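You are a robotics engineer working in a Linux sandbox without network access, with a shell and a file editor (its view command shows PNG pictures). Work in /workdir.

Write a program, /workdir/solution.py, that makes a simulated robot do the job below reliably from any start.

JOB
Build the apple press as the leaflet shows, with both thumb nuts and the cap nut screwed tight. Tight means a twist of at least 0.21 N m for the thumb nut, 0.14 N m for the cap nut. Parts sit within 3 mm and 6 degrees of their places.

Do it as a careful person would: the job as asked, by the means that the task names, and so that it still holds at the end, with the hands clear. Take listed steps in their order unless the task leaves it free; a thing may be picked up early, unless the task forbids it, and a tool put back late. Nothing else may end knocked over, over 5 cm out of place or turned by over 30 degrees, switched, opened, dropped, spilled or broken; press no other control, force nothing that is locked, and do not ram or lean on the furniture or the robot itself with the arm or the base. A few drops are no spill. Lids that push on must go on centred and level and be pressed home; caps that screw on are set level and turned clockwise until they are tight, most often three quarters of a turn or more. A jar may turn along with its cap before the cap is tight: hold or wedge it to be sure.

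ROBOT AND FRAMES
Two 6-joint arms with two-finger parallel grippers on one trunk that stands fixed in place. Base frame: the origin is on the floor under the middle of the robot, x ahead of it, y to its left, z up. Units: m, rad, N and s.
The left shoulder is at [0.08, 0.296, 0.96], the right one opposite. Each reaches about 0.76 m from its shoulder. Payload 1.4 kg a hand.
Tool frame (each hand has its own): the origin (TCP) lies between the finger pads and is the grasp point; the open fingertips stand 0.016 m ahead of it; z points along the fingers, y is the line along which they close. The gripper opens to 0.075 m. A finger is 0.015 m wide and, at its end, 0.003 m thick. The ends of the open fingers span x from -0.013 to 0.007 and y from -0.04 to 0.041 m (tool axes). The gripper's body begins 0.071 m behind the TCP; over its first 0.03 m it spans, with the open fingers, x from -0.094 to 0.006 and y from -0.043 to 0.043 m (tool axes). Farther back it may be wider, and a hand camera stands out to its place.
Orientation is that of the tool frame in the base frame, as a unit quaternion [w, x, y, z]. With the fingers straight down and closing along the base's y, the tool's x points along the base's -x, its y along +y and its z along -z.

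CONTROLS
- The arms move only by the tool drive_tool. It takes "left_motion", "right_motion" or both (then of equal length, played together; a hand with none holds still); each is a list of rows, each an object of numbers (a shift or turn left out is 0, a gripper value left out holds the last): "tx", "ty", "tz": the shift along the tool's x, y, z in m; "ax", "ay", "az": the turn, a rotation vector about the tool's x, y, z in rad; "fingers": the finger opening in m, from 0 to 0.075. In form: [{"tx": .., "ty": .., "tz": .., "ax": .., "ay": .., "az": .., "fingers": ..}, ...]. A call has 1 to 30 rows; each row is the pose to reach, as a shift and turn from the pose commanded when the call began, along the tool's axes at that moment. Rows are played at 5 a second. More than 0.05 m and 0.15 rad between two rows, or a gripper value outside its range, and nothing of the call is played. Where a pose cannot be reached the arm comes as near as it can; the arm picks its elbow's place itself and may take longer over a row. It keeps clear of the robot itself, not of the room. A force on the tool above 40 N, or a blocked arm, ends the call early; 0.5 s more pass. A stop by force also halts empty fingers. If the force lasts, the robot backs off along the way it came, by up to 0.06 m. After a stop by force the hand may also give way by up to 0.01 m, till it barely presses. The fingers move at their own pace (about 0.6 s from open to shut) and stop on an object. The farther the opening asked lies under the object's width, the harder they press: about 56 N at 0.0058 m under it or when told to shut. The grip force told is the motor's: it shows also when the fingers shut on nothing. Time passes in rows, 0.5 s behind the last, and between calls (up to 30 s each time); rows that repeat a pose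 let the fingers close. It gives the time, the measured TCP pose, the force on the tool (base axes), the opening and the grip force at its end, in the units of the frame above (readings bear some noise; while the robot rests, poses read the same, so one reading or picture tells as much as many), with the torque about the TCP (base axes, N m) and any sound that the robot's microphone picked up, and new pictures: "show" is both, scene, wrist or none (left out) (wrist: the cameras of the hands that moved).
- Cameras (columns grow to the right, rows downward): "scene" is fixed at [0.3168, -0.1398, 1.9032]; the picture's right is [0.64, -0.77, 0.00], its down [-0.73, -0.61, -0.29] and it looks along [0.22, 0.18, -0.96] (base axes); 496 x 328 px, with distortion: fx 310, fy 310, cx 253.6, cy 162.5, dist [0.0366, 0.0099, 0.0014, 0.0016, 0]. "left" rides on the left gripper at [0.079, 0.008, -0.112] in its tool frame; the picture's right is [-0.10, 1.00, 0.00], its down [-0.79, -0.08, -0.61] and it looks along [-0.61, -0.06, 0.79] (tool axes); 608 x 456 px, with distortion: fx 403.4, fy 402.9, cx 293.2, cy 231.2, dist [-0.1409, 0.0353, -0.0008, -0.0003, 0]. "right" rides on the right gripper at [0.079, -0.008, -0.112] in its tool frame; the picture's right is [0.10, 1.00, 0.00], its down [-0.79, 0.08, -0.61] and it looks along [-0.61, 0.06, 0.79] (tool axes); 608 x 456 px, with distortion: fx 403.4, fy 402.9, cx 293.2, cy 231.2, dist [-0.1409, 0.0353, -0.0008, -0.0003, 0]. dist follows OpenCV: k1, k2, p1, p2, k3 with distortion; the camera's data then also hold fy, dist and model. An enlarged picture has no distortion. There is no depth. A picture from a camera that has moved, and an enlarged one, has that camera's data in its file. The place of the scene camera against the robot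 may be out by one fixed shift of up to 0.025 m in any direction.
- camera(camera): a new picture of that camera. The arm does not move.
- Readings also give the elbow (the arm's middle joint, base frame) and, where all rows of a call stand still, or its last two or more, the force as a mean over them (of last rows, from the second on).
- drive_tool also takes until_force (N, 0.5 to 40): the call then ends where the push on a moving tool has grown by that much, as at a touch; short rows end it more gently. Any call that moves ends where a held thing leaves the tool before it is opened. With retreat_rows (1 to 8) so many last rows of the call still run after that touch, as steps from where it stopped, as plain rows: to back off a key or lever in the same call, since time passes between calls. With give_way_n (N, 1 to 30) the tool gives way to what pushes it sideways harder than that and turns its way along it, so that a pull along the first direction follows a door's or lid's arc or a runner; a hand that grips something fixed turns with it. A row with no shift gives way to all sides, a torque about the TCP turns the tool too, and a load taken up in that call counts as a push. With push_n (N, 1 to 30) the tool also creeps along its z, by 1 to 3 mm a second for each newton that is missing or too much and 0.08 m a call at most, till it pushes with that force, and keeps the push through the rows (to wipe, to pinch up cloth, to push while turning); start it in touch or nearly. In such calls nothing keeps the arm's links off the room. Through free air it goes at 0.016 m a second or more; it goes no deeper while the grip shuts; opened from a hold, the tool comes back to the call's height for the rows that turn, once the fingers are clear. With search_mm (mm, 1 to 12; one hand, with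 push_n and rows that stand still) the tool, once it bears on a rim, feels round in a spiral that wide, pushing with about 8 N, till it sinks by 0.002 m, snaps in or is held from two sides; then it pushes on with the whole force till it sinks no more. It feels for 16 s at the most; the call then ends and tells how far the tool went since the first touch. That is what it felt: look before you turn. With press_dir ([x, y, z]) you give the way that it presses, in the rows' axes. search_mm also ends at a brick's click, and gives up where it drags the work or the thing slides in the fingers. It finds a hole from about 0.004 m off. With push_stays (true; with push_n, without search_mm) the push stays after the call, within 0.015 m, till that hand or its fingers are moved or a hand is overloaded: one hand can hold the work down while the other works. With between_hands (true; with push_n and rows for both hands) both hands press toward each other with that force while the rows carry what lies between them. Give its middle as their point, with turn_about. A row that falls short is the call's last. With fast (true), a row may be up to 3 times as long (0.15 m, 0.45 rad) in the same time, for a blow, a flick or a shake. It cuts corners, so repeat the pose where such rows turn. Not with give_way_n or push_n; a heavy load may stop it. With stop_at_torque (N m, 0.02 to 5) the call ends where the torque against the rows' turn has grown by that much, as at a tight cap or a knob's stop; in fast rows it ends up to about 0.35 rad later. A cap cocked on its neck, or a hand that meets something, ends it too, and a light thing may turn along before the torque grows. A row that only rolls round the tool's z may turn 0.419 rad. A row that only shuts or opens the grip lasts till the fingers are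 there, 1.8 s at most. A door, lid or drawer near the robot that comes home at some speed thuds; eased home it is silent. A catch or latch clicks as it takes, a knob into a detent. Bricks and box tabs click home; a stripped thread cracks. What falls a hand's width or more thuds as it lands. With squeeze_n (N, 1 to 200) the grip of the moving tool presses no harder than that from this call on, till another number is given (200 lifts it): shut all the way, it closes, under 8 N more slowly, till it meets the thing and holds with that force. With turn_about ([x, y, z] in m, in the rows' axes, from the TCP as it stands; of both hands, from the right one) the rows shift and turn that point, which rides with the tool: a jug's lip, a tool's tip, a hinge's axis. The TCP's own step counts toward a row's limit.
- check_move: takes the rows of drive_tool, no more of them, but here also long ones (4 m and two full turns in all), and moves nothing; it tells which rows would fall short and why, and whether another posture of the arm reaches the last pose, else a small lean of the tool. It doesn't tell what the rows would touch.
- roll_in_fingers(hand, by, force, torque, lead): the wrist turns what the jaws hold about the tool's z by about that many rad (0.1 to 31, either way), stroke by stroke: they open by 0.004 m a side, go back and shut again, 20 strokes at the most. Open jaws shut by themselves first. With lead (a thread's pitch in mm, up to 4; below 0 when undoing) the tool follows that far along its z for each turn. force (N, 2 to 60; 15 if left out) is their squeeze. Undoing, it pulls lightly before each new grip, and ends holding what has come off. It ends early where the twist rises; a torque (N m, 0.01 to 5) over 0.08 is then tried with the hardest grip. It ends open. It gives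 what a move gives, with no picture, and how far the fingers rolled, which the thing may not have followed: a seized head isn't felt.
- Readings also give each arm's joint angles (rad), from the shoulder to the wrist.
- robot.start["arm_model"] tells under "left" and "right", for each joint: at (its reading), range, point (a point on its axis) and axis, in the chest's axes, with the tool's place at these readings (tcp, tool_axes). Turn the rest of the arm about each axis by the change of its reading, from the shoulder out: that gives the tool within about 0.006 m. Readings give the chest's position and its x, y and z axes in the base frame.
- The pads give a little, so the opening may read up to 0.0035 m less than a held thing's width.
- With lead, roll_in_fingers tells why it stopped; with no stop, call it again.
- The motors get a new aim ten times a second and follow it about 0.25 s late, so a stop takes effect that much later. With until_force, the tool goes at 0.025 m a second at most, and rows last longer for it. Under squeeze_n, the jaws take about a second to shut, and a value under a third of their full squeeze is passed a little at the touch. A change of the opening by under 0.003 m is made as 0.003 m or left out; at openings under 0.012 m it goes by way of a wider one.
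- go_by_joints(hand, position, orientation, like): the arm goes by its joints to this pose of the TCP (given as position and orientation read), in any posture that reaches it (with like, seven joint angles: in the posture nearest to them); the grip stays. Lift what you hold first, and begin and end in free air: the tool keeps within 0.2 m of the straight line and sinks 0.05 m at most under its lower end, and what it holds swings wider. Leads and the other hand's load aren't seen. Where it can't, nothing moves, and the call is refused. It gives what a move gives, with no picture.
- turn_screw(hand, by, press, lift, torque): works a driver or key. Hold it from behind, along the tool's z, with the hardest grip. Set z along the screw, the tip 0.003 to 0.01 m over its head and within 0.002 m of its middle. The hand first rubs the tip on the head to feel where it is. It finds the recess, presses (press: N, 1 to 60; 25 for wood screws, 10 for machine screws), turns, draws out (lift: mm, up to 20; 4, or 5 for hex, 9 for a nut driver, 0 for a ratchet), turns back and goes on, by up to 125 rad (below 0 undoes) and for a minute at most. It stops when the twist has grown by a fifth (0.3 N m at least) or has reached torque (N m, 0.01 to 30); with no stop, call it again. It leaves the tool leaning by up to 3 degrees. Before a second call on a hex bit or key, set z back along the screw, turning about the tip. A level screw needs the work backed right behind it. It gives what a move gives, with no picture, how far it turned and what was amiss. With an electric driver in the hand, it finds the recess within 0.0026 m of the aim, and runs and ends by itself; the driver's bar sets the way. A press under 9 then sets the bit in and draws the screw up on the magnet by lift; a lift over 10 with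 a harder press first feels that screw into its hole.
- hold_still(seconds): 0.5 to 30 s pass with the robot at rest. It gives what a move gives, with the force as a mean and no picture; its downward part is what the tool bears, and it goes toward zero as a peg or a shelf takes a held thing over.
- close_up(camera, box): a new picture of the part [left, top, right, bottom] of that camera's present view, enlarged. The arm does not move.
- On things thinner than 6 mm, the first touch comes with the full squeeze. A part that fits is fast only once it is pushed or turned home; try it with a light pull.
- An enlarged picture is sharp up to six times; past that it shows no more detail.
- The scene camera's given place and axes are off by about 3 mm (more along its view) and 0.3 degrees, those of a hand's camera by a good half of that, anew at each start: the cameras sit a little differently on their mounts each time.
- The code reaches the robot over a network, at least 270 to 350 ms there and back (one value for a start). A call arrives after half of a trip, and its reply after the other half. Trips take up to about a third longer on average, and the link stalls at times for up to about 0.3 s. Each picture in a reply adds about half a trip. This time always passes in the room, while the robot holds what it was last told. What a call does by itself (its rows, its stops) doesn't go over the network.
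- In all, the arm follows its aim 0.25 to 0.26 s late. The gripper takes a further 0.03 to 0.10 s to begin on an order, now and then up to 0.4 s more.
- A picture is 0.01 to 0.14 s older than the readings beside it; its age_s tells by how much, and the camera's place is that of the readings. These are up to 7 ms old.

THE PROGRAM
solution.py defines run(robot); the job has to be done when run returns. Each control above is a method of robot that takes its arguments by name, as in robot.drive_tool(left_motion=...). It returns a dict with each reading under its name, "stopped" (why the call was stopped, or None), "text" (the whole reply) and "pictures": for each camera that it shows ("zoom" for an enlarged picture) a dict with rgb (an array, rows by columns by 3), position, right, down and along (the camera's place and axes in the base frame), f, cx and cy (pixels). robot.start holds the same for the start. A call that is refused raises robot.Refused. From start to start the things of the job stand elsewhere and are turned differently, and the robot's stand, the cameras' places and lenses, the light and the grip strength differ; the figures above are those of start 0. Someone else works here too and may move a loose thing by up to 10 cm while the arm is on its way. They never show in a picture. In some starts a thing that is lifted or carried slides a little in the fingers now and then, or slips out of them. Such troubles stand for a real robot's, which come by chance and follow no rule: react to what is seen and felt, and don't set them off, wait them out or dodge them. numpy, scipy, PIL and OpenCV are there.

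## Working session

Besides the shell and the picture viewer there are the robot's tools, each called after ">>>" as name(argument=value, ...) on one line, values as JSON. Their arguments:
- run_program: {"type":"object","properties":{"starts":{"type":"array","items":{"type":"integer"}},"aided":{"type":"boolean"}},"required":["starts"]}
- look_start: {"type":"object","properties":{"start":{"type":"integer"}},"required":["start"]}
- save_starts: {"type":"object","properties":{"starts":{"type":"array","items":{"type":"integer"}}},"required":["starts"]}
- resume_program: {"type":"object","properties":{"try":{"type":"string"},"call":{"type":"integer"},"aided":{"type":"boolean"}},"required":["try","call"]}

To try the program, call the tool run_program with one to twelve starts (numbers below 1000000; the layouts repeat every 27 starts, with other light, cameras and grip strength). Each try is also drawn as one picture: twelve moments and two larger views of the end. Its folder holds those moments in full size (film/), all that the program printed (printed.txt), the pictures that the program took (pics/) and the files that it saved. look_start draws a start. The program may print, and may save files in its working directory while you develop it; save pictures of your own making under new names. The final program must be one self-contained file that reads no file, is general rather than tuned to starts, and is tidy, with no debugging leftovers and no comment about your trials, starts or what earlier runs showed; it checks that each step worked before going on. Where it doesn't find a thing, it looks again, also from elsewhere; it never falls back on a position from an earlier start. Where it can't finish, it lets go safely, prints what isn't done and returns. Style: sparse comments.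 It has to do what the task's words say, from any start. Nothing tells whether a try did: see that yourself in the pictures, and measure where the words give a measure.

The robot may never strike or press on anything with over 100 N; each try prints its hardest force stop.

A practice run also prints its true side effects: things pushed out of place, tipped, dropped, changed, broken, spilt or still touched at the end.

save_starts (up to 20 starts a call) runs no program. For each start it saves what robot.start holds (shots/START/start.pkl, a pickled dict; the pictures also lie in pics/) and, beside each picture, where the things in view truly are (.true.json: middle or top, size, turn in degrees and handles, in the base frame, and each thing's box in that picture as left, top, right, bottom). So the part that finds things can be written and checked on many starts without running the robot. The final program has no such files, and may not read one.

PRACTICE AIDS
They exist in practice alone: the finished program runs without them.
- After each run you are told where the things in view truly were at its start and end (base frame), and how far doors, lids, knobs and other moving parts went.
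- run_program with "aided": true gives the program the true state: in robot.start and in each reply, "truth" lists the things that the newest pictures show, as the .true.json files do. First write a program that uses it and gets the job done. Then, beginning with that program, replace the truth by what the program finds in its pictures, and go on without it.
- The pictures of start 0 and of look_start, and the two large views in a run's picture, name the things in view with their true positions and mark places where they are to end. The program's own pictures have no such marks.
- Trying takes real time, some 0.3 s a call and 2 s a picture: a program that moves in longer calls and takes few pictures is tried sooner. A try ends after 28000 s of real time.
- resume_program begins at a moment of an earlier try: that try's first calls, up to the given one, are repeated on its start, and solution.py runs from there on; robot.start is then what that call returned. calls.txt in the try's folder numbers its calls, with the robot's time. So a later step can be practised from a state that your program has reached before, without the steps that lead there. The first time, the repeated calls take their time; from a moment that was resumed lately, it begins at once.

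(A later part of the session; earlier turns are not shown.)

```bash
cd /workdir; cat src/f_arm.py
```

```text
# ---------------------------------------------------------------- the arms

JOINTS = [0, 1, 3, 4, 5, 6]
STIFFNESS = np.array([80, 80, 80, 10, 10, 10.0])
FRICTION = np.array([5.5, 5, 7, 7, 9.5, 10]) * 1e-3
BACKLASH = np.array([3.8, 1.4, 0.4, 0.3, 1.2, 1.2]) * 1e-3
WANDER = np.array([2.4, 1.6, 2.0, 2.0, 1.6, 1.6]) * 1e-3
SPRING = np.array([0, 0.5, 3.5, 2.5, 0.5, 0.5]) * 1e-3
SCATTER = np.array([3, 6, 5, 4.5, 2.5, 2.5]) * 1e-3
SHOULDER = np.eye(6)[1]
PITCHING = np.array([0, 1, 1, 1, 0, 0])
STRAIGHT_ELBOW = 0.24
ELBOW_ROOM = 0.095
PARKS = [(0.27, 0.36, 1.0), (0.22, 0.46, 1.03)]
OPEN = 75 * MM
SHORT = 'fell short'
HANDS = {}


def hand(opening):
    key = int(round(opening / MM))
    if key not in HANDS:
        HANDS[key] = hand_shape(key)
    return HANDS[key]


class Linkage:
    """Closed-form kinematics; links in the arm's plane are complex numbers."""

    def __init__(self, model, chest):
        q, self.range = np.array(model['at'])[JOINTS], np.array(model['range'])[JOINTS]
        if model['axis'][0][2] > 0:
            mirror, zero = np.array([-1, 1, 1, 1, -1, -1]), np.array([0, 0, 0, 0, np.pi, 0])
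            q, self.range = zero + mirror * q, np.sort(zero + mirror * self.range.T, 0).T
        self.range[2, 0] = STRAIGHT_ELBOW + 0.2
        points = np.array(model['point'])[JOINTS] + chest
        self.foot, plane = points[0], turn([0, 0, -q[0]])
        points, axis = (points - self.foot) @ plane, np.array(model['axis'])[JOINTS[4]] @ plane
        points[4] += axis * ((points[5] - points[4]) @ axis)
        c = points[:, 0] + 1j * points[:, 2]
        self.shoulder, self.links = c[1], np.diff(c[1:5]) * np.exp(1j * np.cumsum(q[1:4]))
        self.start = pose(np.array(model['tool_axes']).T, np.array(model['tcp']) + chest)
        self.tool = (self.start[:3, 3] - self.foot - plane @ (points[4] * [1, 0, 1])) @ self.start[:3, :3]

    def forward(self, q):
        """The tool's pose from the foot, and each joint's point and axis."""
        plane, pitch = turn([0, 0, -q[0]]), np.cumsum(q[1:4])
        c = np.cumsum(np.r_[0, self.shoulder, self.links * np.exp(-1j * pitch), 0])
        points = np.c_[c.real, np.zeros(6), c.imag] @ plane.T
        R = plane @ turn([0, pitch[2] - np.pi, 0]) @ turn([q[4] - np.pi / 2, 0, 0])
        axes = np.array([-UP, plane[:, 1], plane[:, 1], plane[:, 1], R[:, 0], R[:, 2]])
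        R = R @ turn([0, 0, q[5]]) @ DOWN
        return pose(R, points[5] + R @ self.tool), points, axes

    def inverse(self, T):
        """Joint angles for a pose from the foot, and by how far it is out of reach."""
        wrist = T[:3, 3] - T[:3, :3] @ self.tool
        heading = np.arctan2(wrist[1], wrist[0])
        M = turn([0, 0, -heading]) @ T[:3, :3] @ DOWN
        pitch = np.pi + np.arctan2(M[0, 2], M[2, 2])
        upper, fore, neck = self.links
        span = np.hypot(wrist[0], wrist[1]) + 1j * wrist[2] - neck * np.exp(-1j * pitch) - self.shoulder
        bend = np.arccos(np.clip((abs(span) ** 2 - abs(upper) ** 2 - abs(fore) ** 2) / (2 * abs(upper * fore)), -1, 1))
        elbow = bend + np.angle(fore / upper)
        shoulder = np.angle((upper + fore * np.exp(-1j * elbow)) / span)
        q = [-heading, shoulder, elbow, pitch - shoulder - elbow, np.arccos(np.clip(M[1, 2], -1, 1)),
             np.arctan2(M[1, 0], M[1, 1])]
        return np.array(q), max(abs(span) - abs(upper) - abs(fore), 0)


class Arm(Frame):
    """An arm's calibration, and moves that allow for its friction, play and softness."""

    def __init__(self, world, robot, side):
        start = robot.start
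        self.world, self.robot, self.side, self.parent = world, robot, side, None
        self.sign = 1 if side == 'left' else -1
        self.linkage = Linkage(start['arm_model'][side], np.array(start['chest position']))
        self.offsets, self.wander = np.zeros(6), np.zeros(6)
        self.base, self.end = pose(p=self.linkage.foot), pose()
        sd = np.r_[[0.025, 0.035, 0.035, 0.045, 0.03, 0.03], WANDER, [4 * MM] * 3, [0.01] * 3, [3 * MM] * 3, [0.02] * 3]
        self.states = world.add(self, np.diag(sd ** 2))
        picture = start['pictures'][side]
        self.mount = inv(self.linkage.start) @ camera_pose(picture)
        self.camera = Frame(world, self, self.mount, spread(1.7, 1.7, 0.25, 0.25))
        self.camera.name, self.camera.lens = side, Lens(picture)
        self.hand = Body(world, side + ' hand', hand(OPEN), self, pose(), np.zeros((6, 6)))
        self.q, self.play, self.drive = None, np.zeros(6), np.zeros(6)
        self.friction, self.bias, self.run = np.ones(6), np.array([0, -0.1, -0.05, 0, 0, 0]), np.zeros(6)
        self.doubt = np.tile(np.diag([0.2, 0.2]) ** 2, (6, 1, 1))
        self.extra = np.zeros((2, 6))
        self.held, self.adrift = None, False
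        self.gripped = self.slide = self.origin = None
        self.take_readings(start)
        self.command = self.q.copy()
        world.arms.append(self)

    # -- where it is

    @property
    def angles(self):
        return self.q - BACKLASH * self.play

    @property
    def T(self):
        return self.place(self.angles)

    def place(self, q):
        return self.base @ self.linkage.forward(q + self.offsets + self.wander)[0] @ self.end

    def solve(self, T):
        """Joint angles for a true pose, and how much room they leave to the limits."""
        q, short = self.linkage.inverse(inv(self.base) @ T @ inv(self.end))
        q = q - self.offsets - self.wander
        room = min((q - self.linkage.range[:, 0]).min(), (self.linkage.range[:, 1] - q).min())
        return q, min(room, -10 * short) if short else room

    def bearing(self, point):
        return np.arctan2(*(point - self.linkage.foot)[1::-1])

    def jacobian(self):
        T, points, axes = self.linkage.forward(self.angles + self.offsets + self.wander)
        T = T @ self.end
        joints = np.c_[np.cross(axes, T[:3, 3] - points) @ T[:3, :3], axes @ T[:3, :3]].T
        J = np.zeros((6, len(self.world.P)))
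        J[:, self.states] = np.c_[joints, joints, adjoint(inv(T)), np.eye(6)]
        return J

    def correct(self, dx):
        self.offsets, self.wander = self.offsets + dx[:6], self.wander + dx[6:12]
        self.base, self.end = self.base @ exp(dx[12:18]), self.end @ exp(dx[18:])

    def forget(self, share):
        """Part of the small error that the calibration cannot explain is drawn anew."""
        i, keep, P = slice(self.states.start + 6, self.states.start + 12), np.sqrt(np.ones(6) - share), self.world.P
        self.wander = self.wander * keep
        P[i] *= keep[:, None]
        P[:, i] *= keep
        P[i, i] += np.diag(share * WANDER ** 2)

    def balls(self, q=None):
        """Spheres that cover the arm behind the gripper's body."""
        T, points, _ = self.linkage.forward((self.angles if q is None else q) + self.offsets)
        wrist = apply(T @ self.end, np.array([[-44, 0, -100], [-44, 0, -135], [82, 0, -118], [50, 0, -112]]) * MM)
        links = np.vstack([np.linspace(points[k], points[k + 1], 5)[1:] for k in (1, 2)])
        centres = np.vstack([wrist, links, points[4], points[4] + 0.04 * (T[:3, :3] @ [-1, 0, 0])])
        return apply(self.base, centres), np.r_[32, 32, 18, 8, [42] * 8, 38, 34] * MM

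    def take_readings(self, reply):
        T = pose(from_quaternion(reply[self.side + '_orientation']), reply[self.side + '_position'])
        q = self.linkage.inverse(moved(T, -self.linkage.foot))[0]
        if self.q is not None:
            self.play = np.clip(self.play + (q - self.q) / BACKLASH, -1, 1)
        self.q, self.width = q, reply[self.side + '_grip_width']
        self.hand.shape, self.shut = hand(self.width), reply[self.side + '_grasp_force'] > 5

    # -- moving

    def give(self, q, force, point, torque=(0, 0, 0)):
        """How far the joints must be led for the hand to exert a force at a point of the tool."""
        T, points, axes = self.linkage.forward(q + self.offsets)
        return (np.cross(axes, apply(T, point) - points) @ force + axes @ np.array(torque, float)) / STIFFNESS

    def drag(self, q, load):
        """The lead that overcomes each joint's friction, which grows with its load."""
        T, points, axes = self.linkage.forward(q + self.offsets)
        centres = [(points[1] + points[2]) / 2, (points[2] + points[3]) / 2, points[4], apply(T, np.array([-0.03, 0, -0.08]))]
        masses = np.array([[1.4, 1, 0.8, 0.8]] * 2 + [[0, 1, 0.8, 0.8], [0, 0, 0.8, 0.8]] + [[0, 0, 0, 0.8]] * 2)
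        weight = 9.81 * np.cross(axes, masses @ centres - masses.sum(1)[:, None] * points)[:, 2]
        return FRICTION + 0.145 * np.abs(weight / STIFFNESS + load)

    def load(self, q):
        """The lead that carries what the hand holds."""
        if not self.held:
            return np.zeros(6)
        return self.give(q, 9.81 * self.held.mass * UP, apply(self.held.rel, self.held.shape.centre))

    def commands(self, start, path, lead=None):
        """What to ask of the joints so that they keep to a path; lead is added to press on something."""
        rows = []
        for k, (q, step) in enumerate(zip(path, np.diff([start] + list(path), axis=0))):
            self.drive = np.clip(self.drive + step / 0.0015, -1, 1)
            self.run = np.where(self.run * self.drive < 0, 0, self.run) + step
            load = self.load(q) + (0 if lead is None else lead[k])
            rows.append(q + load + BACKLASH * self.drive + self.drag(q, load) * (self.friction * self.drive + self.bias))
        return rows

    def follow(self, path, fingers=None, lead=None, hold=2, **options):
        steps, rows = np.diff([self.angles] + list(path), axis=0), self.commands(self.angles, path, lead)
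        # A call that ends with the command far ahead of the hand is taken for a blocked one.
        slack, load = norm((self.place(rows[-1]) - self.place(path[-1]))[:3, 3]) > 0.065, self.load(path[-1])
        rest = path[-1] + load + self.drag(path[-1], load) * (self.bias + 0.5 * self.friction * PITCHING)
        reply = self.send(rows + rows[-1:] * hold + [rows[-1], rows[-1], rest] * int(slack), fingers, **options)
        if lead is None and not (reply['stopped'] or slack) and np.abs(path[-1] - self.angles).max() > 0.02:
            reply = self.send(rows[-1:] * 2)
        if lead is None and reply['stopped'] == SHORT:
            self.command = self.q + load + self.drag(self.q, load) * (self.friction * self.drive + self.bias)
        elif lead is None and reply['stopped']:
            raise Setback(f'the {self.side} arm met something')
        travel, sure = np.abs(steps).sum(), (self.run * self.drive > 0.012) & (np.abs(self.drive) == 1)
        self.forget(np.r_[0.1 if travel < 0.2 and sure[0] else 0.6, [1 - np.exp(-travel / 0.5) * 0.95] * 5])
        self.extra *= np.exp(-travel)
        if lead is None and not self.adrift:
            self.play = np.where(sure, self.drive, self.play)
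            miss = (path[-1] - self.angles) / self.drag(path[-1], load)
            self.learn(sure & (np.abs(steps.sum(0)) > 0.004), miss, travel)
        if slack:
            self.drive, self.run = np.zeros(6), np.zeros(6)
        return reply

    def nudge(self, step, lead=0.0):
        """Turns some joints a little; all end with their command in the middle of their friction."""
        way, goal, joints = np.sign(step), self.angles + step, np.arange(6)
        side, load = (way > 0).astype(int), self.load(goal)
        drag = self.drag(goal, load + lead)
        rest = np.where(way == 0, self.q, goal + BACKLASH * way) + load + drag * self.bias
        rest = np.where((way == 0) & (self.drive == 0), self.command, rest)
        led = rest + lead + way * (drag * self.friction + SPRING + self.extra[side, joints])
        first = np.where(way == 0, rest, (self.command + led) / 2)
        reply = self.send([first] + [led] * 3 + [rest] if way.any() else [rest])
        self.drive, self.run = np.zeros(6), np.zeros(6)
        self.forget(np.r_[0.3 * abs(way[0]), [0.03] * 5])
        short = (goal - self.angles) * way
        if not np.any(lead):
            more = np.clip(0.35 * short, -0.005, 0.003) + 0.001 * (short > 0.7 * np.abs(step))
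            self.extra[side, joints] = np.minimum(self.extra[side, joints] + more, 0.016)
        return reply

    def learn(self, sure, miss, travel):
        """Tracks each joint's friction and sag from how far it fell short."""
        for j in range(6):
            P, h = self.doubt[j], np.array([self.drive[j], 1.0])
            P += np.eye(2) * 0.015 ** 2 * (1 + 2 * travel)
            if sure[j] and abs(miss[j]) < 1.2:
                gain = P @ h / (h @ P @ h + 0.25 ** 2)
                self.friction[j] += gain[0] * miss[j]
                self.bias[j] += gain[1] * miss[j]
                P -= np.outer(gain, h @ P)

    def send(self, commands, fingers=None, **options):
        rows, openings, (low, high) = [], [], self.linkage.range.T
        for q, opening in zip(commands, np.broadcast_to(fingers, len(commands))):
            last, q = rows[-1] if rows else self.command, np.clip(q, low - 0.02, high)
            step = log(inv(self.linkage.forward(last)[0]) @ self.linkage.forward(q)[0])
            n = int(max(norm(step[:3]) / 0.047, norm(step[3:]) / 0.14) / (3 if options.get('fast') else 1)) + 1
            rows += list(np.linspace(last, q, n + 1)[1:])
            openings += [{} if opening is None else {'fingers': float(opening)}] * n
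        for i in range(0, len(rows), 30):
            origin = inv(self.linkage.forward(self.command)[0])
            motion = [dict(zip(('tx', 'ty', 'tz', 'ax', 'ay', 'az'), map(float, log(origin @ self.linkage.forward(q)[0]))),
                           **opening) for q, opening in zip(rows[i:i + 30], openings[i:])]
            reply = self.robot.drive_tool(**{self.side + '_motion': motion}, **options)
            self.command = rows[i:i + 30][-1]
            self.heed(reply)
            if not reply['stopped'] and self.side + ' hand out of reach' in reply['text']:
                reply['stopped'], self.adrift = SHORT, True
            if reply['stopped']:
                break
        if self.held and reply['stopped']:
            self.world.take_readings(self.robot.hold_still(seconds=0.8))
        if self.held and self.width < self.gripped / 2:
            body, self.held = self.held, None
            body.attach(None)
            body.upset = True
            raise Lost(body)
        return reply

    def heed(self, reply):
        self.world.take_readings(reply)
        for arm in self.world.arms if reply['stopped'] else ():
            arm.command, arm.drive, arm.adrift = arm.q.copy(), np.zeros(6), True

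    def anchor(self):
        """After a stop the commanded pose is known only roughly, so it is set anew."""
        if self.adrift:
            T = moved(self.linkage.forward(self.command)[0], self.linkage.foot)
            with suppress(self.robot.Refused):
                reply = self.robot.go_by_joints(hand=self.side, position=T[:3, 3].tolist(),
                                                orientation=to_quaternion(T[:3, :3]))
                self.adrift = False
                self.heed(reply)

    def timed(self, waypoints, speed=1.0):
        """Rows along the waypoints, with rounded corners and a soft start and stop."""
        def cost(Q):
            T = [self.linkage.forward(q)[0] for q in Q]
            steps = np.array([log(inv(A) @ B) for A, B in zip(T, T[1:])])
            return np.max([norm(steps[:, :3]) / 0.04, norm(steps[:, 3:]) / 0.12,
                           np.abs(np.diff(Q, axis=0)).max(1) / 0.15], 0) + 1e-6

        def resample(Q, at):
            along = np.r_[0, np.cumsum(cost(Q))]
            return np.array([np.interp(at(along[-1]), along, column) for column in Q.T]).T

        def profile(length):
            n = int(np.ceil(min(length / speed + 2.5, np.sqrt(10 * length / speed) + 9 * (length > 2.5 * speed))))
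            k = np.arange(n) + 0.5
            v = np.minimum(np.minimum(k, n - k) / 2.5, 1)
            return length * np.cumsum(v) / v.sum()

        Q = resample(np.array(waypoints), lambda length: np.linspace(0, length, int(2 * length) + 6))
        for _ in range(3):
            Q[1:-1] = (Q[:-2] + 2 * Q[1:-1] + Q[2:]) / 4
        return resample(Q, profile)

    def line(self, goal, speed=0.4):
        n = int(norm(goal[:3, 3] - self.T[:3, 3]) / 0.01) + 2
        solved = [self.solve(between(self.T, goal, t)) for t in np.linspace(0, 1, n)]
        if min(room for _, room in solved[1:]) < -0.02:
            raise Setback('out of reach')
        return self.timed([q for q, _ in solved], speed)

    def glide(self, goal, speed=0.4, **options):
        return self.follow(self.line(goal, speed), **options)

    def rise(self, height, speed=0.4):
        """Goes straight up, as far as the reach allows."""
        self.anchor()
        while height > 0.005 and self.solve(moved(self.T, height * UP))[1] < -0.01:
            height -= 0.005
        return self.glide(moved(self.T, height * UP), speed)

    def steer(self, goal):
        """A short move of the tool to a point, for which the two hand joints rest."""
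        swing = self.bearing(goal) - self.bearing(self.T[:3, 3])
        q, room = self.solve(pose(turn(swing * UP) @ self.T[:3, :3], goal))
        if room < -0.02:
            raise Setback('out of reach')
        step = (q - self.angles) * [1, 1, 1, 1, 0, 0]
        if step[0] * self.drive[0] < 0 and abs(step[0]) < 0.0012:
            step[0] = 0
        self.drive[4:] = 0
        shares = np.linspace(0, 1, int(norm(goal - self.T[:3, 3]) / 0.004) + 3)[1:]
        return self.follow(self.angles + np.outer(shares, step))

    def push(self, path, forces, point, **options):
        return self.follow(path, lead=self.leads(path, forces, point), **options)

    def leads(self, path, forces, point):
        return [self.give(q, force, point) for q, force in zip(path, np.broadcast_to(forces, (len(path), 3)))]

    def relax(self):
        self.drive = np.ones(6)
        return self.nudge(np.zeros(6))

    def grip(self, opening):
        return self.send([self.command], opening)

    # -- keeping clear

    def cover(self, q, opening, held, step):
        """Points and spheres that stand for the arm and what it holds."""
        T, shape = self.place(q), self.hand.shape if opening is None else hand(opening)
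        centres, radii = self.balls(q)
        P = [apply(T, shape.skin(step))]
        if held is None and self.held:
            held = self.held.shape, self.held.rel
        if held:
            P.append(apply(T @ held[1], held[0].skin(9 * MM)))
        P = np.vstack(P)
        return np.vstack([P, centres]), np.r_[np.zeros(len(P)), radii]

    def clearance(self, q, opening=None, ignore=(), cap=0.03, held=None):
        """The least gap to the table and to the things on it."""
        P, sizes = self.cover(q, opening, held, (7 if cap > 0.01 else 4) * MM)
        gap = min(cap, (P[:, 2] - sizes).min() - self.world.floor)
        low, high = (P - sizes[:, None]).min(0), (P + sizes[:, None]).max(0)
        for body in self.world.bodies:
            if body is not self.held and body not in ignore:
                B = body.T
                middle = apply(B, body.shape.centre)
                if norm(np.clip(middle, low, high) - middle) < body.shape.radius + cap:
                    near = norm(P - middle) < body.shape.radius + cap + sizes
                    gap = min(gap, body.shape.distance(apply(inv(B), P[near]), sizes[near], cap))
        return gap

    def apart(self, q, opening=None, theirs=None):
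        """The least gap to the other arm."""
        A, a = self.cover(q, opening, None, 0.02)
        B, b = self.other.cover(self.other.angles if theirs is None else theirs, None, None, 0.02)
        return (cdist(A, B) - a[:, None] - b).min()

    @property
    def other(self):
        return self.world.arms[self.world.arms[0] is self]

    def raised(self, q, height, back=0.0):
        """The same hand higher up, drawn in as far as the reach demands."""
        T = self.place(q)
        inward = (self.linkage.foot - T[:3, 3]) * [1, 1, 0]
        back = np.clip(norm((apply(T, self.mount[:3, 3]) - self.linkage.foot)[:2]) - 0.13, 0, back)
        for pull in back + np.arange(0, 0.2, 0.02):
            new, room = self.solve(moved(T, height * UP + pull * inward / norm(inward)))
            if room > 0.02:
                return new
        return q - [0, 2 * height, 0, 0, 0, 0]

    def route(self, goal, opening=None, margin=0.018, detours=0):
        self.anchor()
        start = self.angles
        ends = [(self.place(q), max(self.clearance(q, opening), -0.004) - 0.003) for q in (start, goal)]
        z, chance = np.array([T[2, 3] for T, _ in ends]), np.random.default_rng(0)
        shy = min([ELBOW_ROOM] + [self.apart(q, opening) - 0.005 for q in (start, goal)[:1 + bool(detours)]])

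        def free(path):
            Q = np.vstack([start, path])
            Q = np.vstack([Q[1:-1], (Q[1:] + Q[:-1]) / 2])
            for q in chance.permutation(Q):
                p = self.place(q)[:3, 3]
                need = min([margin] + [gap + 0.12 * max(norm(p - T[:3, 3]) - 0.03, 0) for T, gap in ends])
                if self.clearance(q, opening, cap=margin + MM) < need or self.apart(q, opening) < shy:
                    return False
            return True

        plans = [[start, goal]]
        for back in (0, 0.06, 0.14):
            for extra in (0, 0.03, 0.06, 0.1, 0.15, 0.2):
                heights = z.max() + extra - z
                plans.append([start, self.raised(start, heights[0], back), self.raised(goal, heights[1], back), goal])
                if back:
                    plans.append([start, self.raised(start, heights[0])] + plans[-1][1:3]
                                 + [self.raised(goal, heights[1]), goal])
        for _ in range(detours):
            shares, moves = np.r_[0, np.sort(chance.random(2)), 1], 0.2 * chance.random((4, 2)) ** [[2], [1], [1], [2]]
            plans.append([start, *(self.raised(start + t * (goal - start), *move) for t, move in zip(shares, moves)), goal])
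        plans.sort(key=lambda plan: np.abs(np.diff(plan, axis=0)).max(1).sum())
        for plan in plans:
            path = self.timed(plan)
            if free(path):
                return path
        return None

    def travel(self, goal, fingers=None, alone=False):
        (q, room), opening = self.solve(goal), max(fingers or 0, self.width)
        if room < 0:
            raise Setback('out of reach')
        path = self.route(q, opening)
        for place in () if alone or self.other.shut else PARKS:
            if path is None:
                with suppress(Setback):
                    self.other.park(place, alone=True)
                path = self.route(q, opening)
        for margin, detours in ((0.014, 50), (0.006, 150)):
            path = self.route(q, opening, margin, detours) if path is None else path
        if path is None:
            raise Setback('no free way')
        self.follow(path, fingers)
        if norm((self.T - goal)[:3, 3]) > 0.025:
            raise Setback(f'the {self.side} arm fell short')

    def park(self, place=PARKS[0], alone=False):
        goal = leaning(np.array(place) * [1, self.sign, 1], self.sign * 15 * DEG, 10 * DEG)
        if np.abs(self.solve(goal)[0] - self.angles).max() > 0.1:
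            self.travel(goal, alone=alone)

    def make_room(self, poses):
        if min(self.apart(self.solve(T)[0]) for T in poses) < ELBOW_ROOM:
            self.other.park()
```

```bash
cd /workdir; cat src/a_math.py; cat dev/wrap.py dev/steps.py; cat tmp/rum1.py
```

```text
"""Builds the apple press.

Every part is measured by fitting an edge model to the pictures. One Kalman filter
holds the poses of the parts together with the calibration of the arms and cameras.
"""
from contextlib import suppress
from copy import copy
from itertools import product

import cv2
import numpy as np
from scipy.linalg import block_diag
from scipy.spatial import ConvexHull
from scipy.spatial.distance import cdist

MM = 0.001
DEG = np.pi / 180
TABLE = 0.74
UP = np.array([0.0, 0.0, 1.0])
DOWN = np.diag([-1.0, 1.0, -1.0])


class Setback(Exception):
    """A step did not work out and may be tried again."""


class Lost(Setback):
    def __init__(self, body):
        super().__init__(f'the {body.name} is not where it was')
        self.body = body


# ---------------------------------------------------------------- geometry

def turn(v):
    return cv2.Rodrigues(np.array(v, float))[0]


def unturn(R):
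    return cv2.Rodrigues(np.ascontiguousarray(R))[0].ravel()


def pose(R=np.eye(3), p=(0, 0, 0)):
    T = np.eye(4)
    T[:3, :3], T[:3, 3] = R, p
    return T


def flat(x=0.0, y=0.0, z=0.0, yaw=0.0):
    return pose(turn([0, 0, yaw]), (x, y, z))


def leaning(p, heading, pitch):
    """A tool pose whose fingers lean from straight down toward the heading."""
    return pose(turn([0, 0, heading]) @ turn([0, -pitch, 0]) @ DOWN, p)


def moved(T, by):
    return pose(T[:3, :3], T[:3, 3] + by)


def inv(T):
    return pose(T[:3, :3].T, -T[:3, :3].T @ T[:3, 3])


def exp(x):
    return pose(turn(x[3:]), x[:3])


def log(T):
    return np.r_[T[:3, 3], unturn(T[:3, :3])]


def between(A, B, t):
    R = turn(t * unturn(B[:3, :3] @ A[:3, :3].T)) @ A[:3, :3]
    return pose(R, A[:3, 3] + t * (B[:3, 3] - A[:3, 3]))


def adjoint(T):
    R, A = T[:3, :3], np.zeros((6, 6))
    A[:3, :3] = A[3:, 3:] = R
    A[:3, 3:] = np.cross(T[:3, 3], R.T).T
    return A


def apply(T, P):
    return P @ T[:3, :3].T + T[:3, 3]


def norm(v):
    return np.linalg.norm(v, axis=-1)


def yaw_of(T):
    return np.arctan2(T[1, 0], T[0, 0])


def tilt_of(T):
    return np.arccos(np.clip(T[2, 2], -1, 1))


def wrap(a, period=2 * np.pi):
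    return (a + period / 2) % period - period / 2


def from_quaternion(q):
    w, v = q[0], np.array(q[1:], float)
    return turn(2 * np.arctan2(norm(v), w) * v / max(norm(v), 1e-12))


def to_quaternion(R):
    v = unturn(R)
    return [float(c) for c in np.r_[np.cos(norm(v) / 2), v * np.sinc(norm(v) / (2 * np.pi)) / 2]]


def spread(xy, z, tilt, yaw):
    """Covariance of a pose from its deviations in mm and degrees."""
    return np.diag(np.r_[np.broadcast_to(xy, 2) * MM, z * MM, np.broadcast_to(tilt, 2) * DEG, yaw * DEG] ** 2)




# ---- development only
import pickle, time, sys, types, traceback
np.set_printoptions(precision=3, suppress=True, linewidth=170)
_m = types.ModuleType('sol'); _m.__dict__.update(globals()); sys.modules['sol'] = _m
LOG = []; T0 = time.time()
class Recorder:
    def __init__(self, robot):
        self.__dict__.update(robot=robot, start=robot.start, Refused=robot.Refused, n=0, t=0, truth={})
        LOG.append(('start', {}, self.pack(robot.start), 0))
    def pack(self, r):
        return {k: (v if k != 'pictures' else {c: {a: (b if a != 'rgb' else cv2.imencode('.png', b, [16, 1])[1]) for a, b in p.items()} for c, p in v.items()}) for k, v in r.items()}
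    def __getattr__(self, name):
        def call(**kw):
            t = time.time()
            try: r = getattr(self.robot, name)(**kw)
            except self.Refused as e:
                self.n += 1; LOG.append((name, kw, {'refused': str(e)}, 0)); print('REFUSED', name, e); raise
            self.n += 1; self.t = r.get('time_s', self.t)
            LOG.append((name, kw, self.pack(r), time.time() - t))
            extra = [l for l in r['text'].split('\n') if not l.startswith(('left_', 'right_', 'time_s', 'chest', 'truth', 'left joints', 'right joints', 'stops so far'))] if name not in ('camera', 'close_up') else []
            if r.get('stopped') or extra: note(f'  {name}:', r.get('stopped'), '|'.join(extra)[:300])
            return r
        return call
    def __reduce__(self): return (_same_robot, ())
def _same_robot(): return _m.ROBOT
_m._same_robot = _same_robot; _m.Recorder = Recorder
NOTES = sys.stdout if 'Fake' in sys.modules['__main__'].__dict__ or 'glob' in sys.modules['__main__'].__dict__ else open('notes.txt', 'w')
def note(*a): print(f'[{_m.ROBOT.n}] {_m.ROBOT.t:.0f}s', *a, flush=True, file=sys.stdout if NOTES.name != 'notes.txt' else NOTES)
def tell(*a): note(*a); print(f'[{_m.ROBOT.n}] {_m.ROBOT.t:.0f}s', *a, flush=True)
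def mmdeg(T): return np.round(log(T) / np.r_[[MM] * 3, [DEG] * 3], 1).tolist()
def checkpoint(obj, name):
    pickle.dump(obj, open(f'ck_{_m.ROBOT.n:04d}_{name}.pkl', 'wb'))
_NAMED = {k: v for k, v in globals().items() if isinstance(v, Kind)}
def _named(k): return _NAMED[k]
def _shape(k): return hand(k * MM) if isinstance(k, int) else _NAMED[k].shape
_m._named, _m._shape = _named, _shape
Kind.__reduce__ = lambda self: (_named, ([k for k, v in _NAMED.items() if v is self][0],))
Shape.__reduce__ = lambda self: (_shape, (([k for k, v in _NAMED.items() if v.shape is self] + [k for k, v in HANDS.items() if v is self])[0],))
MOVES = []
_follow = Arm.follow
def follow(self, path, *a, **k):
    q0 = self.angles.copy(); r = _follow(self, path, *a, **k)
    MOVES.append(dict(n=_m.ROBOT.n, side=self.side, q0=q0, path=np.array(path), cmd=self.command.copy(), q=self.q.copy(), ang=self.angles, drive=self.drive.copy(), fr=self.friction.copy(), bias=self.bias.copy(), held=self.held and self.held.name, free=k.get('lead') is None, miss=log(inv(self.place(path[-1])) @ self.T), dp=self.T[:3, 3] - self.place(path[-1])[:3, 3]))
    return r
Arm.follow = _follow2 = follow
_observe = World.observe
HOOK = None; SEEN = []
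def observe(self, view, body, *a, **k):
    t = time.process_time(); m = _observe(self, view, body, *a, **k)
    if m.count >= 12: note(f'  see {view.camera.name} f{view.f[0]:.0f} {body.name}: n={m.count} q={m.quality:.2f} s={m.surprise:.1f}', 'ok' if m.good else 'BAD', mmdeg(inv(m.prior) @ m.T), f'{time.process_time() - t:.2f}s')
    a = view.camera.parent
    SEEN.append(dict(n=_m.ROBOT.n, cam=view.camera.name, body=body.name, id=body.states.start, good=m.good, q=m.quality, s=m.surprise, count=m.count, T=m.T, prior=m.prior, S=m.S, info=m.information,
                     camT=view.camera.T.copy(), all=[(b.kind, b.T.copy(), b is body) for b in self.bodies], hands=[(x.hand.shape, x.T.copy()) for x in self.arms],
                     joints=a and a.q.copy(), play=a and a.play.copy(), drive=a and a.drive.copy(), held=a and a.held and a.held.name))
    if HOOK: HOOK(self, view, body, m)
    return m
World.observe = observe
_run = run
def run(robot):
    _m.ROBOT = Recorder(robot)
    try:
        _run(_m.ROBOT)
    finally:
        if type(robot).__name__ != 'Fake': pickle.dump((LOG, MOVES), open('log.pkl', 'wb')); pickle.dump(SEEN, open('seen.pkl', 'wb'))


def run(robot):
    if 'arm_model' in robot.start and robot.start.get('time_s', 1) < 0.5:
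        job = Job(robot)
    else:
        job = upgrade(pickle.load(open(RESUME, 'rb')))
        robot.n = int(RESUME.split('ck_')[1][:4])
    for name, step in job.steps()[job.progress:]:
        if name in globals().get('SKIP', ()): continue
        note('STEP', name)
        trouble = job.attempt(step)
        if trouble:
            tell('GAVE UP', name, trouble); job.abandon(); break
        job.progress += 1
        checkpoint(job, name)
        if name == UNTIL:
            break
    tell('END', name, f'real {time.time() - T0:.0f}')


def upgrade(job):
    for arm in job.world.arms:
        arm.__dict__.setdefault('extra', np.zeros((2, 6))); arm.__dict__.setdefault('shut', False)
    job.__dict__.setdefault('surely_table', (np.array([job.__dict__.get('edge', 0.37), -0.5]), np.array([0.8, 0.4]))); job.__dict__.setdefault('missing', [])
    for b in job.world.bodies:
        b.__dict__.setdefault('seat', b.rel if b.parent and b.parent.kind is not RACK else None); b.__dict__.setdefault('haunts', []); b.__dict__.setdefault('tried', []); b.__dict__.setdefault('upset', False); b.__dict__.setdefault('nominal', b.rel); b.__dict__.setdefault('mouths', [b.kind.sunk])
    return job
import sys; args = sys.argv[1:]; sys.argv = sys.argv[:1]
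exec(open('/workdir/dev/off.py').read())
class R0: n = 0; t = 0
_m.ROBOT = R0()
def note(*a): pass
KN = {k.name: k for k in (BEAM, RING, HOOP, PLATE, WHEEL, NUT, CAP, STAVE)}
def mock(reply, s):
    w = World(); tiny = spread(0.1, 0.1, 0.01, 0.01)
    pic = list(unpack(reply)['pictures'].values())[0]
    cam = Frame(w, None, s['camT'], spread(1, 1, 0.1, 0.1)); cam.name, cam.lens = s['cam'], Lens(pic)
    f = Finder(w, None)
    for k, T, _ in s['all']: f.add(k, None, T, tiny)
    class A:
        camera = None
        def balls(self): return np.array([[-5., 0, 0]]), np.array([0.01])
    for sh, T in s['hands']:
        a = A(); a.hand = Body(w, 'hand', sh, None, T, tiny); w.arms.append(a)
    return w, f, View(pic, cam)
DATA = pickle.load(open('/workdir/tmp/dropset.pkl', 'rb'))
if __name__ == 'sol' and args:
    I = []
    cases = [c for c in DATA if c[1] in args[0].split(',') and c[2] and c[2]['centre'][0] > 0][int(args[1])::2]
    for st, name, t, views in cases:
        for n, reply, s in views[:int(args[2])]:
            w, f, view = mock(reply, s); kind = KN[name]; f.probe.shape = kind.shape
            c = np.array(t['centre']); C = view.camera.T
            spot = c[:2] + np.random.default_rng(n).normal(size=2) * 0.03
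            if not view.inside(view.pixels(apply(inv(C), c)), 10): continue
            t0 = time.process_time(); ms = f.sift(view, kind, spot, 0.14, f.table_redness(view) + np.array(kind.tint))
            def d(m): return norm(apply(C @ m.T, kind.shape.centre) - c) / MM
            print(st, n, name, t['tilt'], f'{time.process_time() - t0:.0f}s', ' | '.join(f'{"*" if d(m) < 15 else ""}{d(m):.0f} t{tilt_of(C @ m.T) / DEG:.0f} q{m.quality:.2f} {m.evidence()[0]:.2f} e{m.evidence()[1]:.1f} s{m.share:.1f}' for m in ms[:4]), flush=True)
            im = canvas(view, 1.0)
            for m, col in list(zip(ms, ((0, 255, 0), (255, 0, 0), (0, 0, 255))))[::-1]: draw(im, m, 1.0, col)
            im = np.ascontiguousarray(im[::-1, ::-1]); cv2.putText(im, f'{st} {n}', (5, 20), 0, 0.7, (255, 255, 0), 2); I.append(cv2.resize(im, None, fx=0.75, fy=0.75, interpolation=cv2.INTER_AREA))
    sheet(I, 4, f'tmp/s{args[1]}.png')
```

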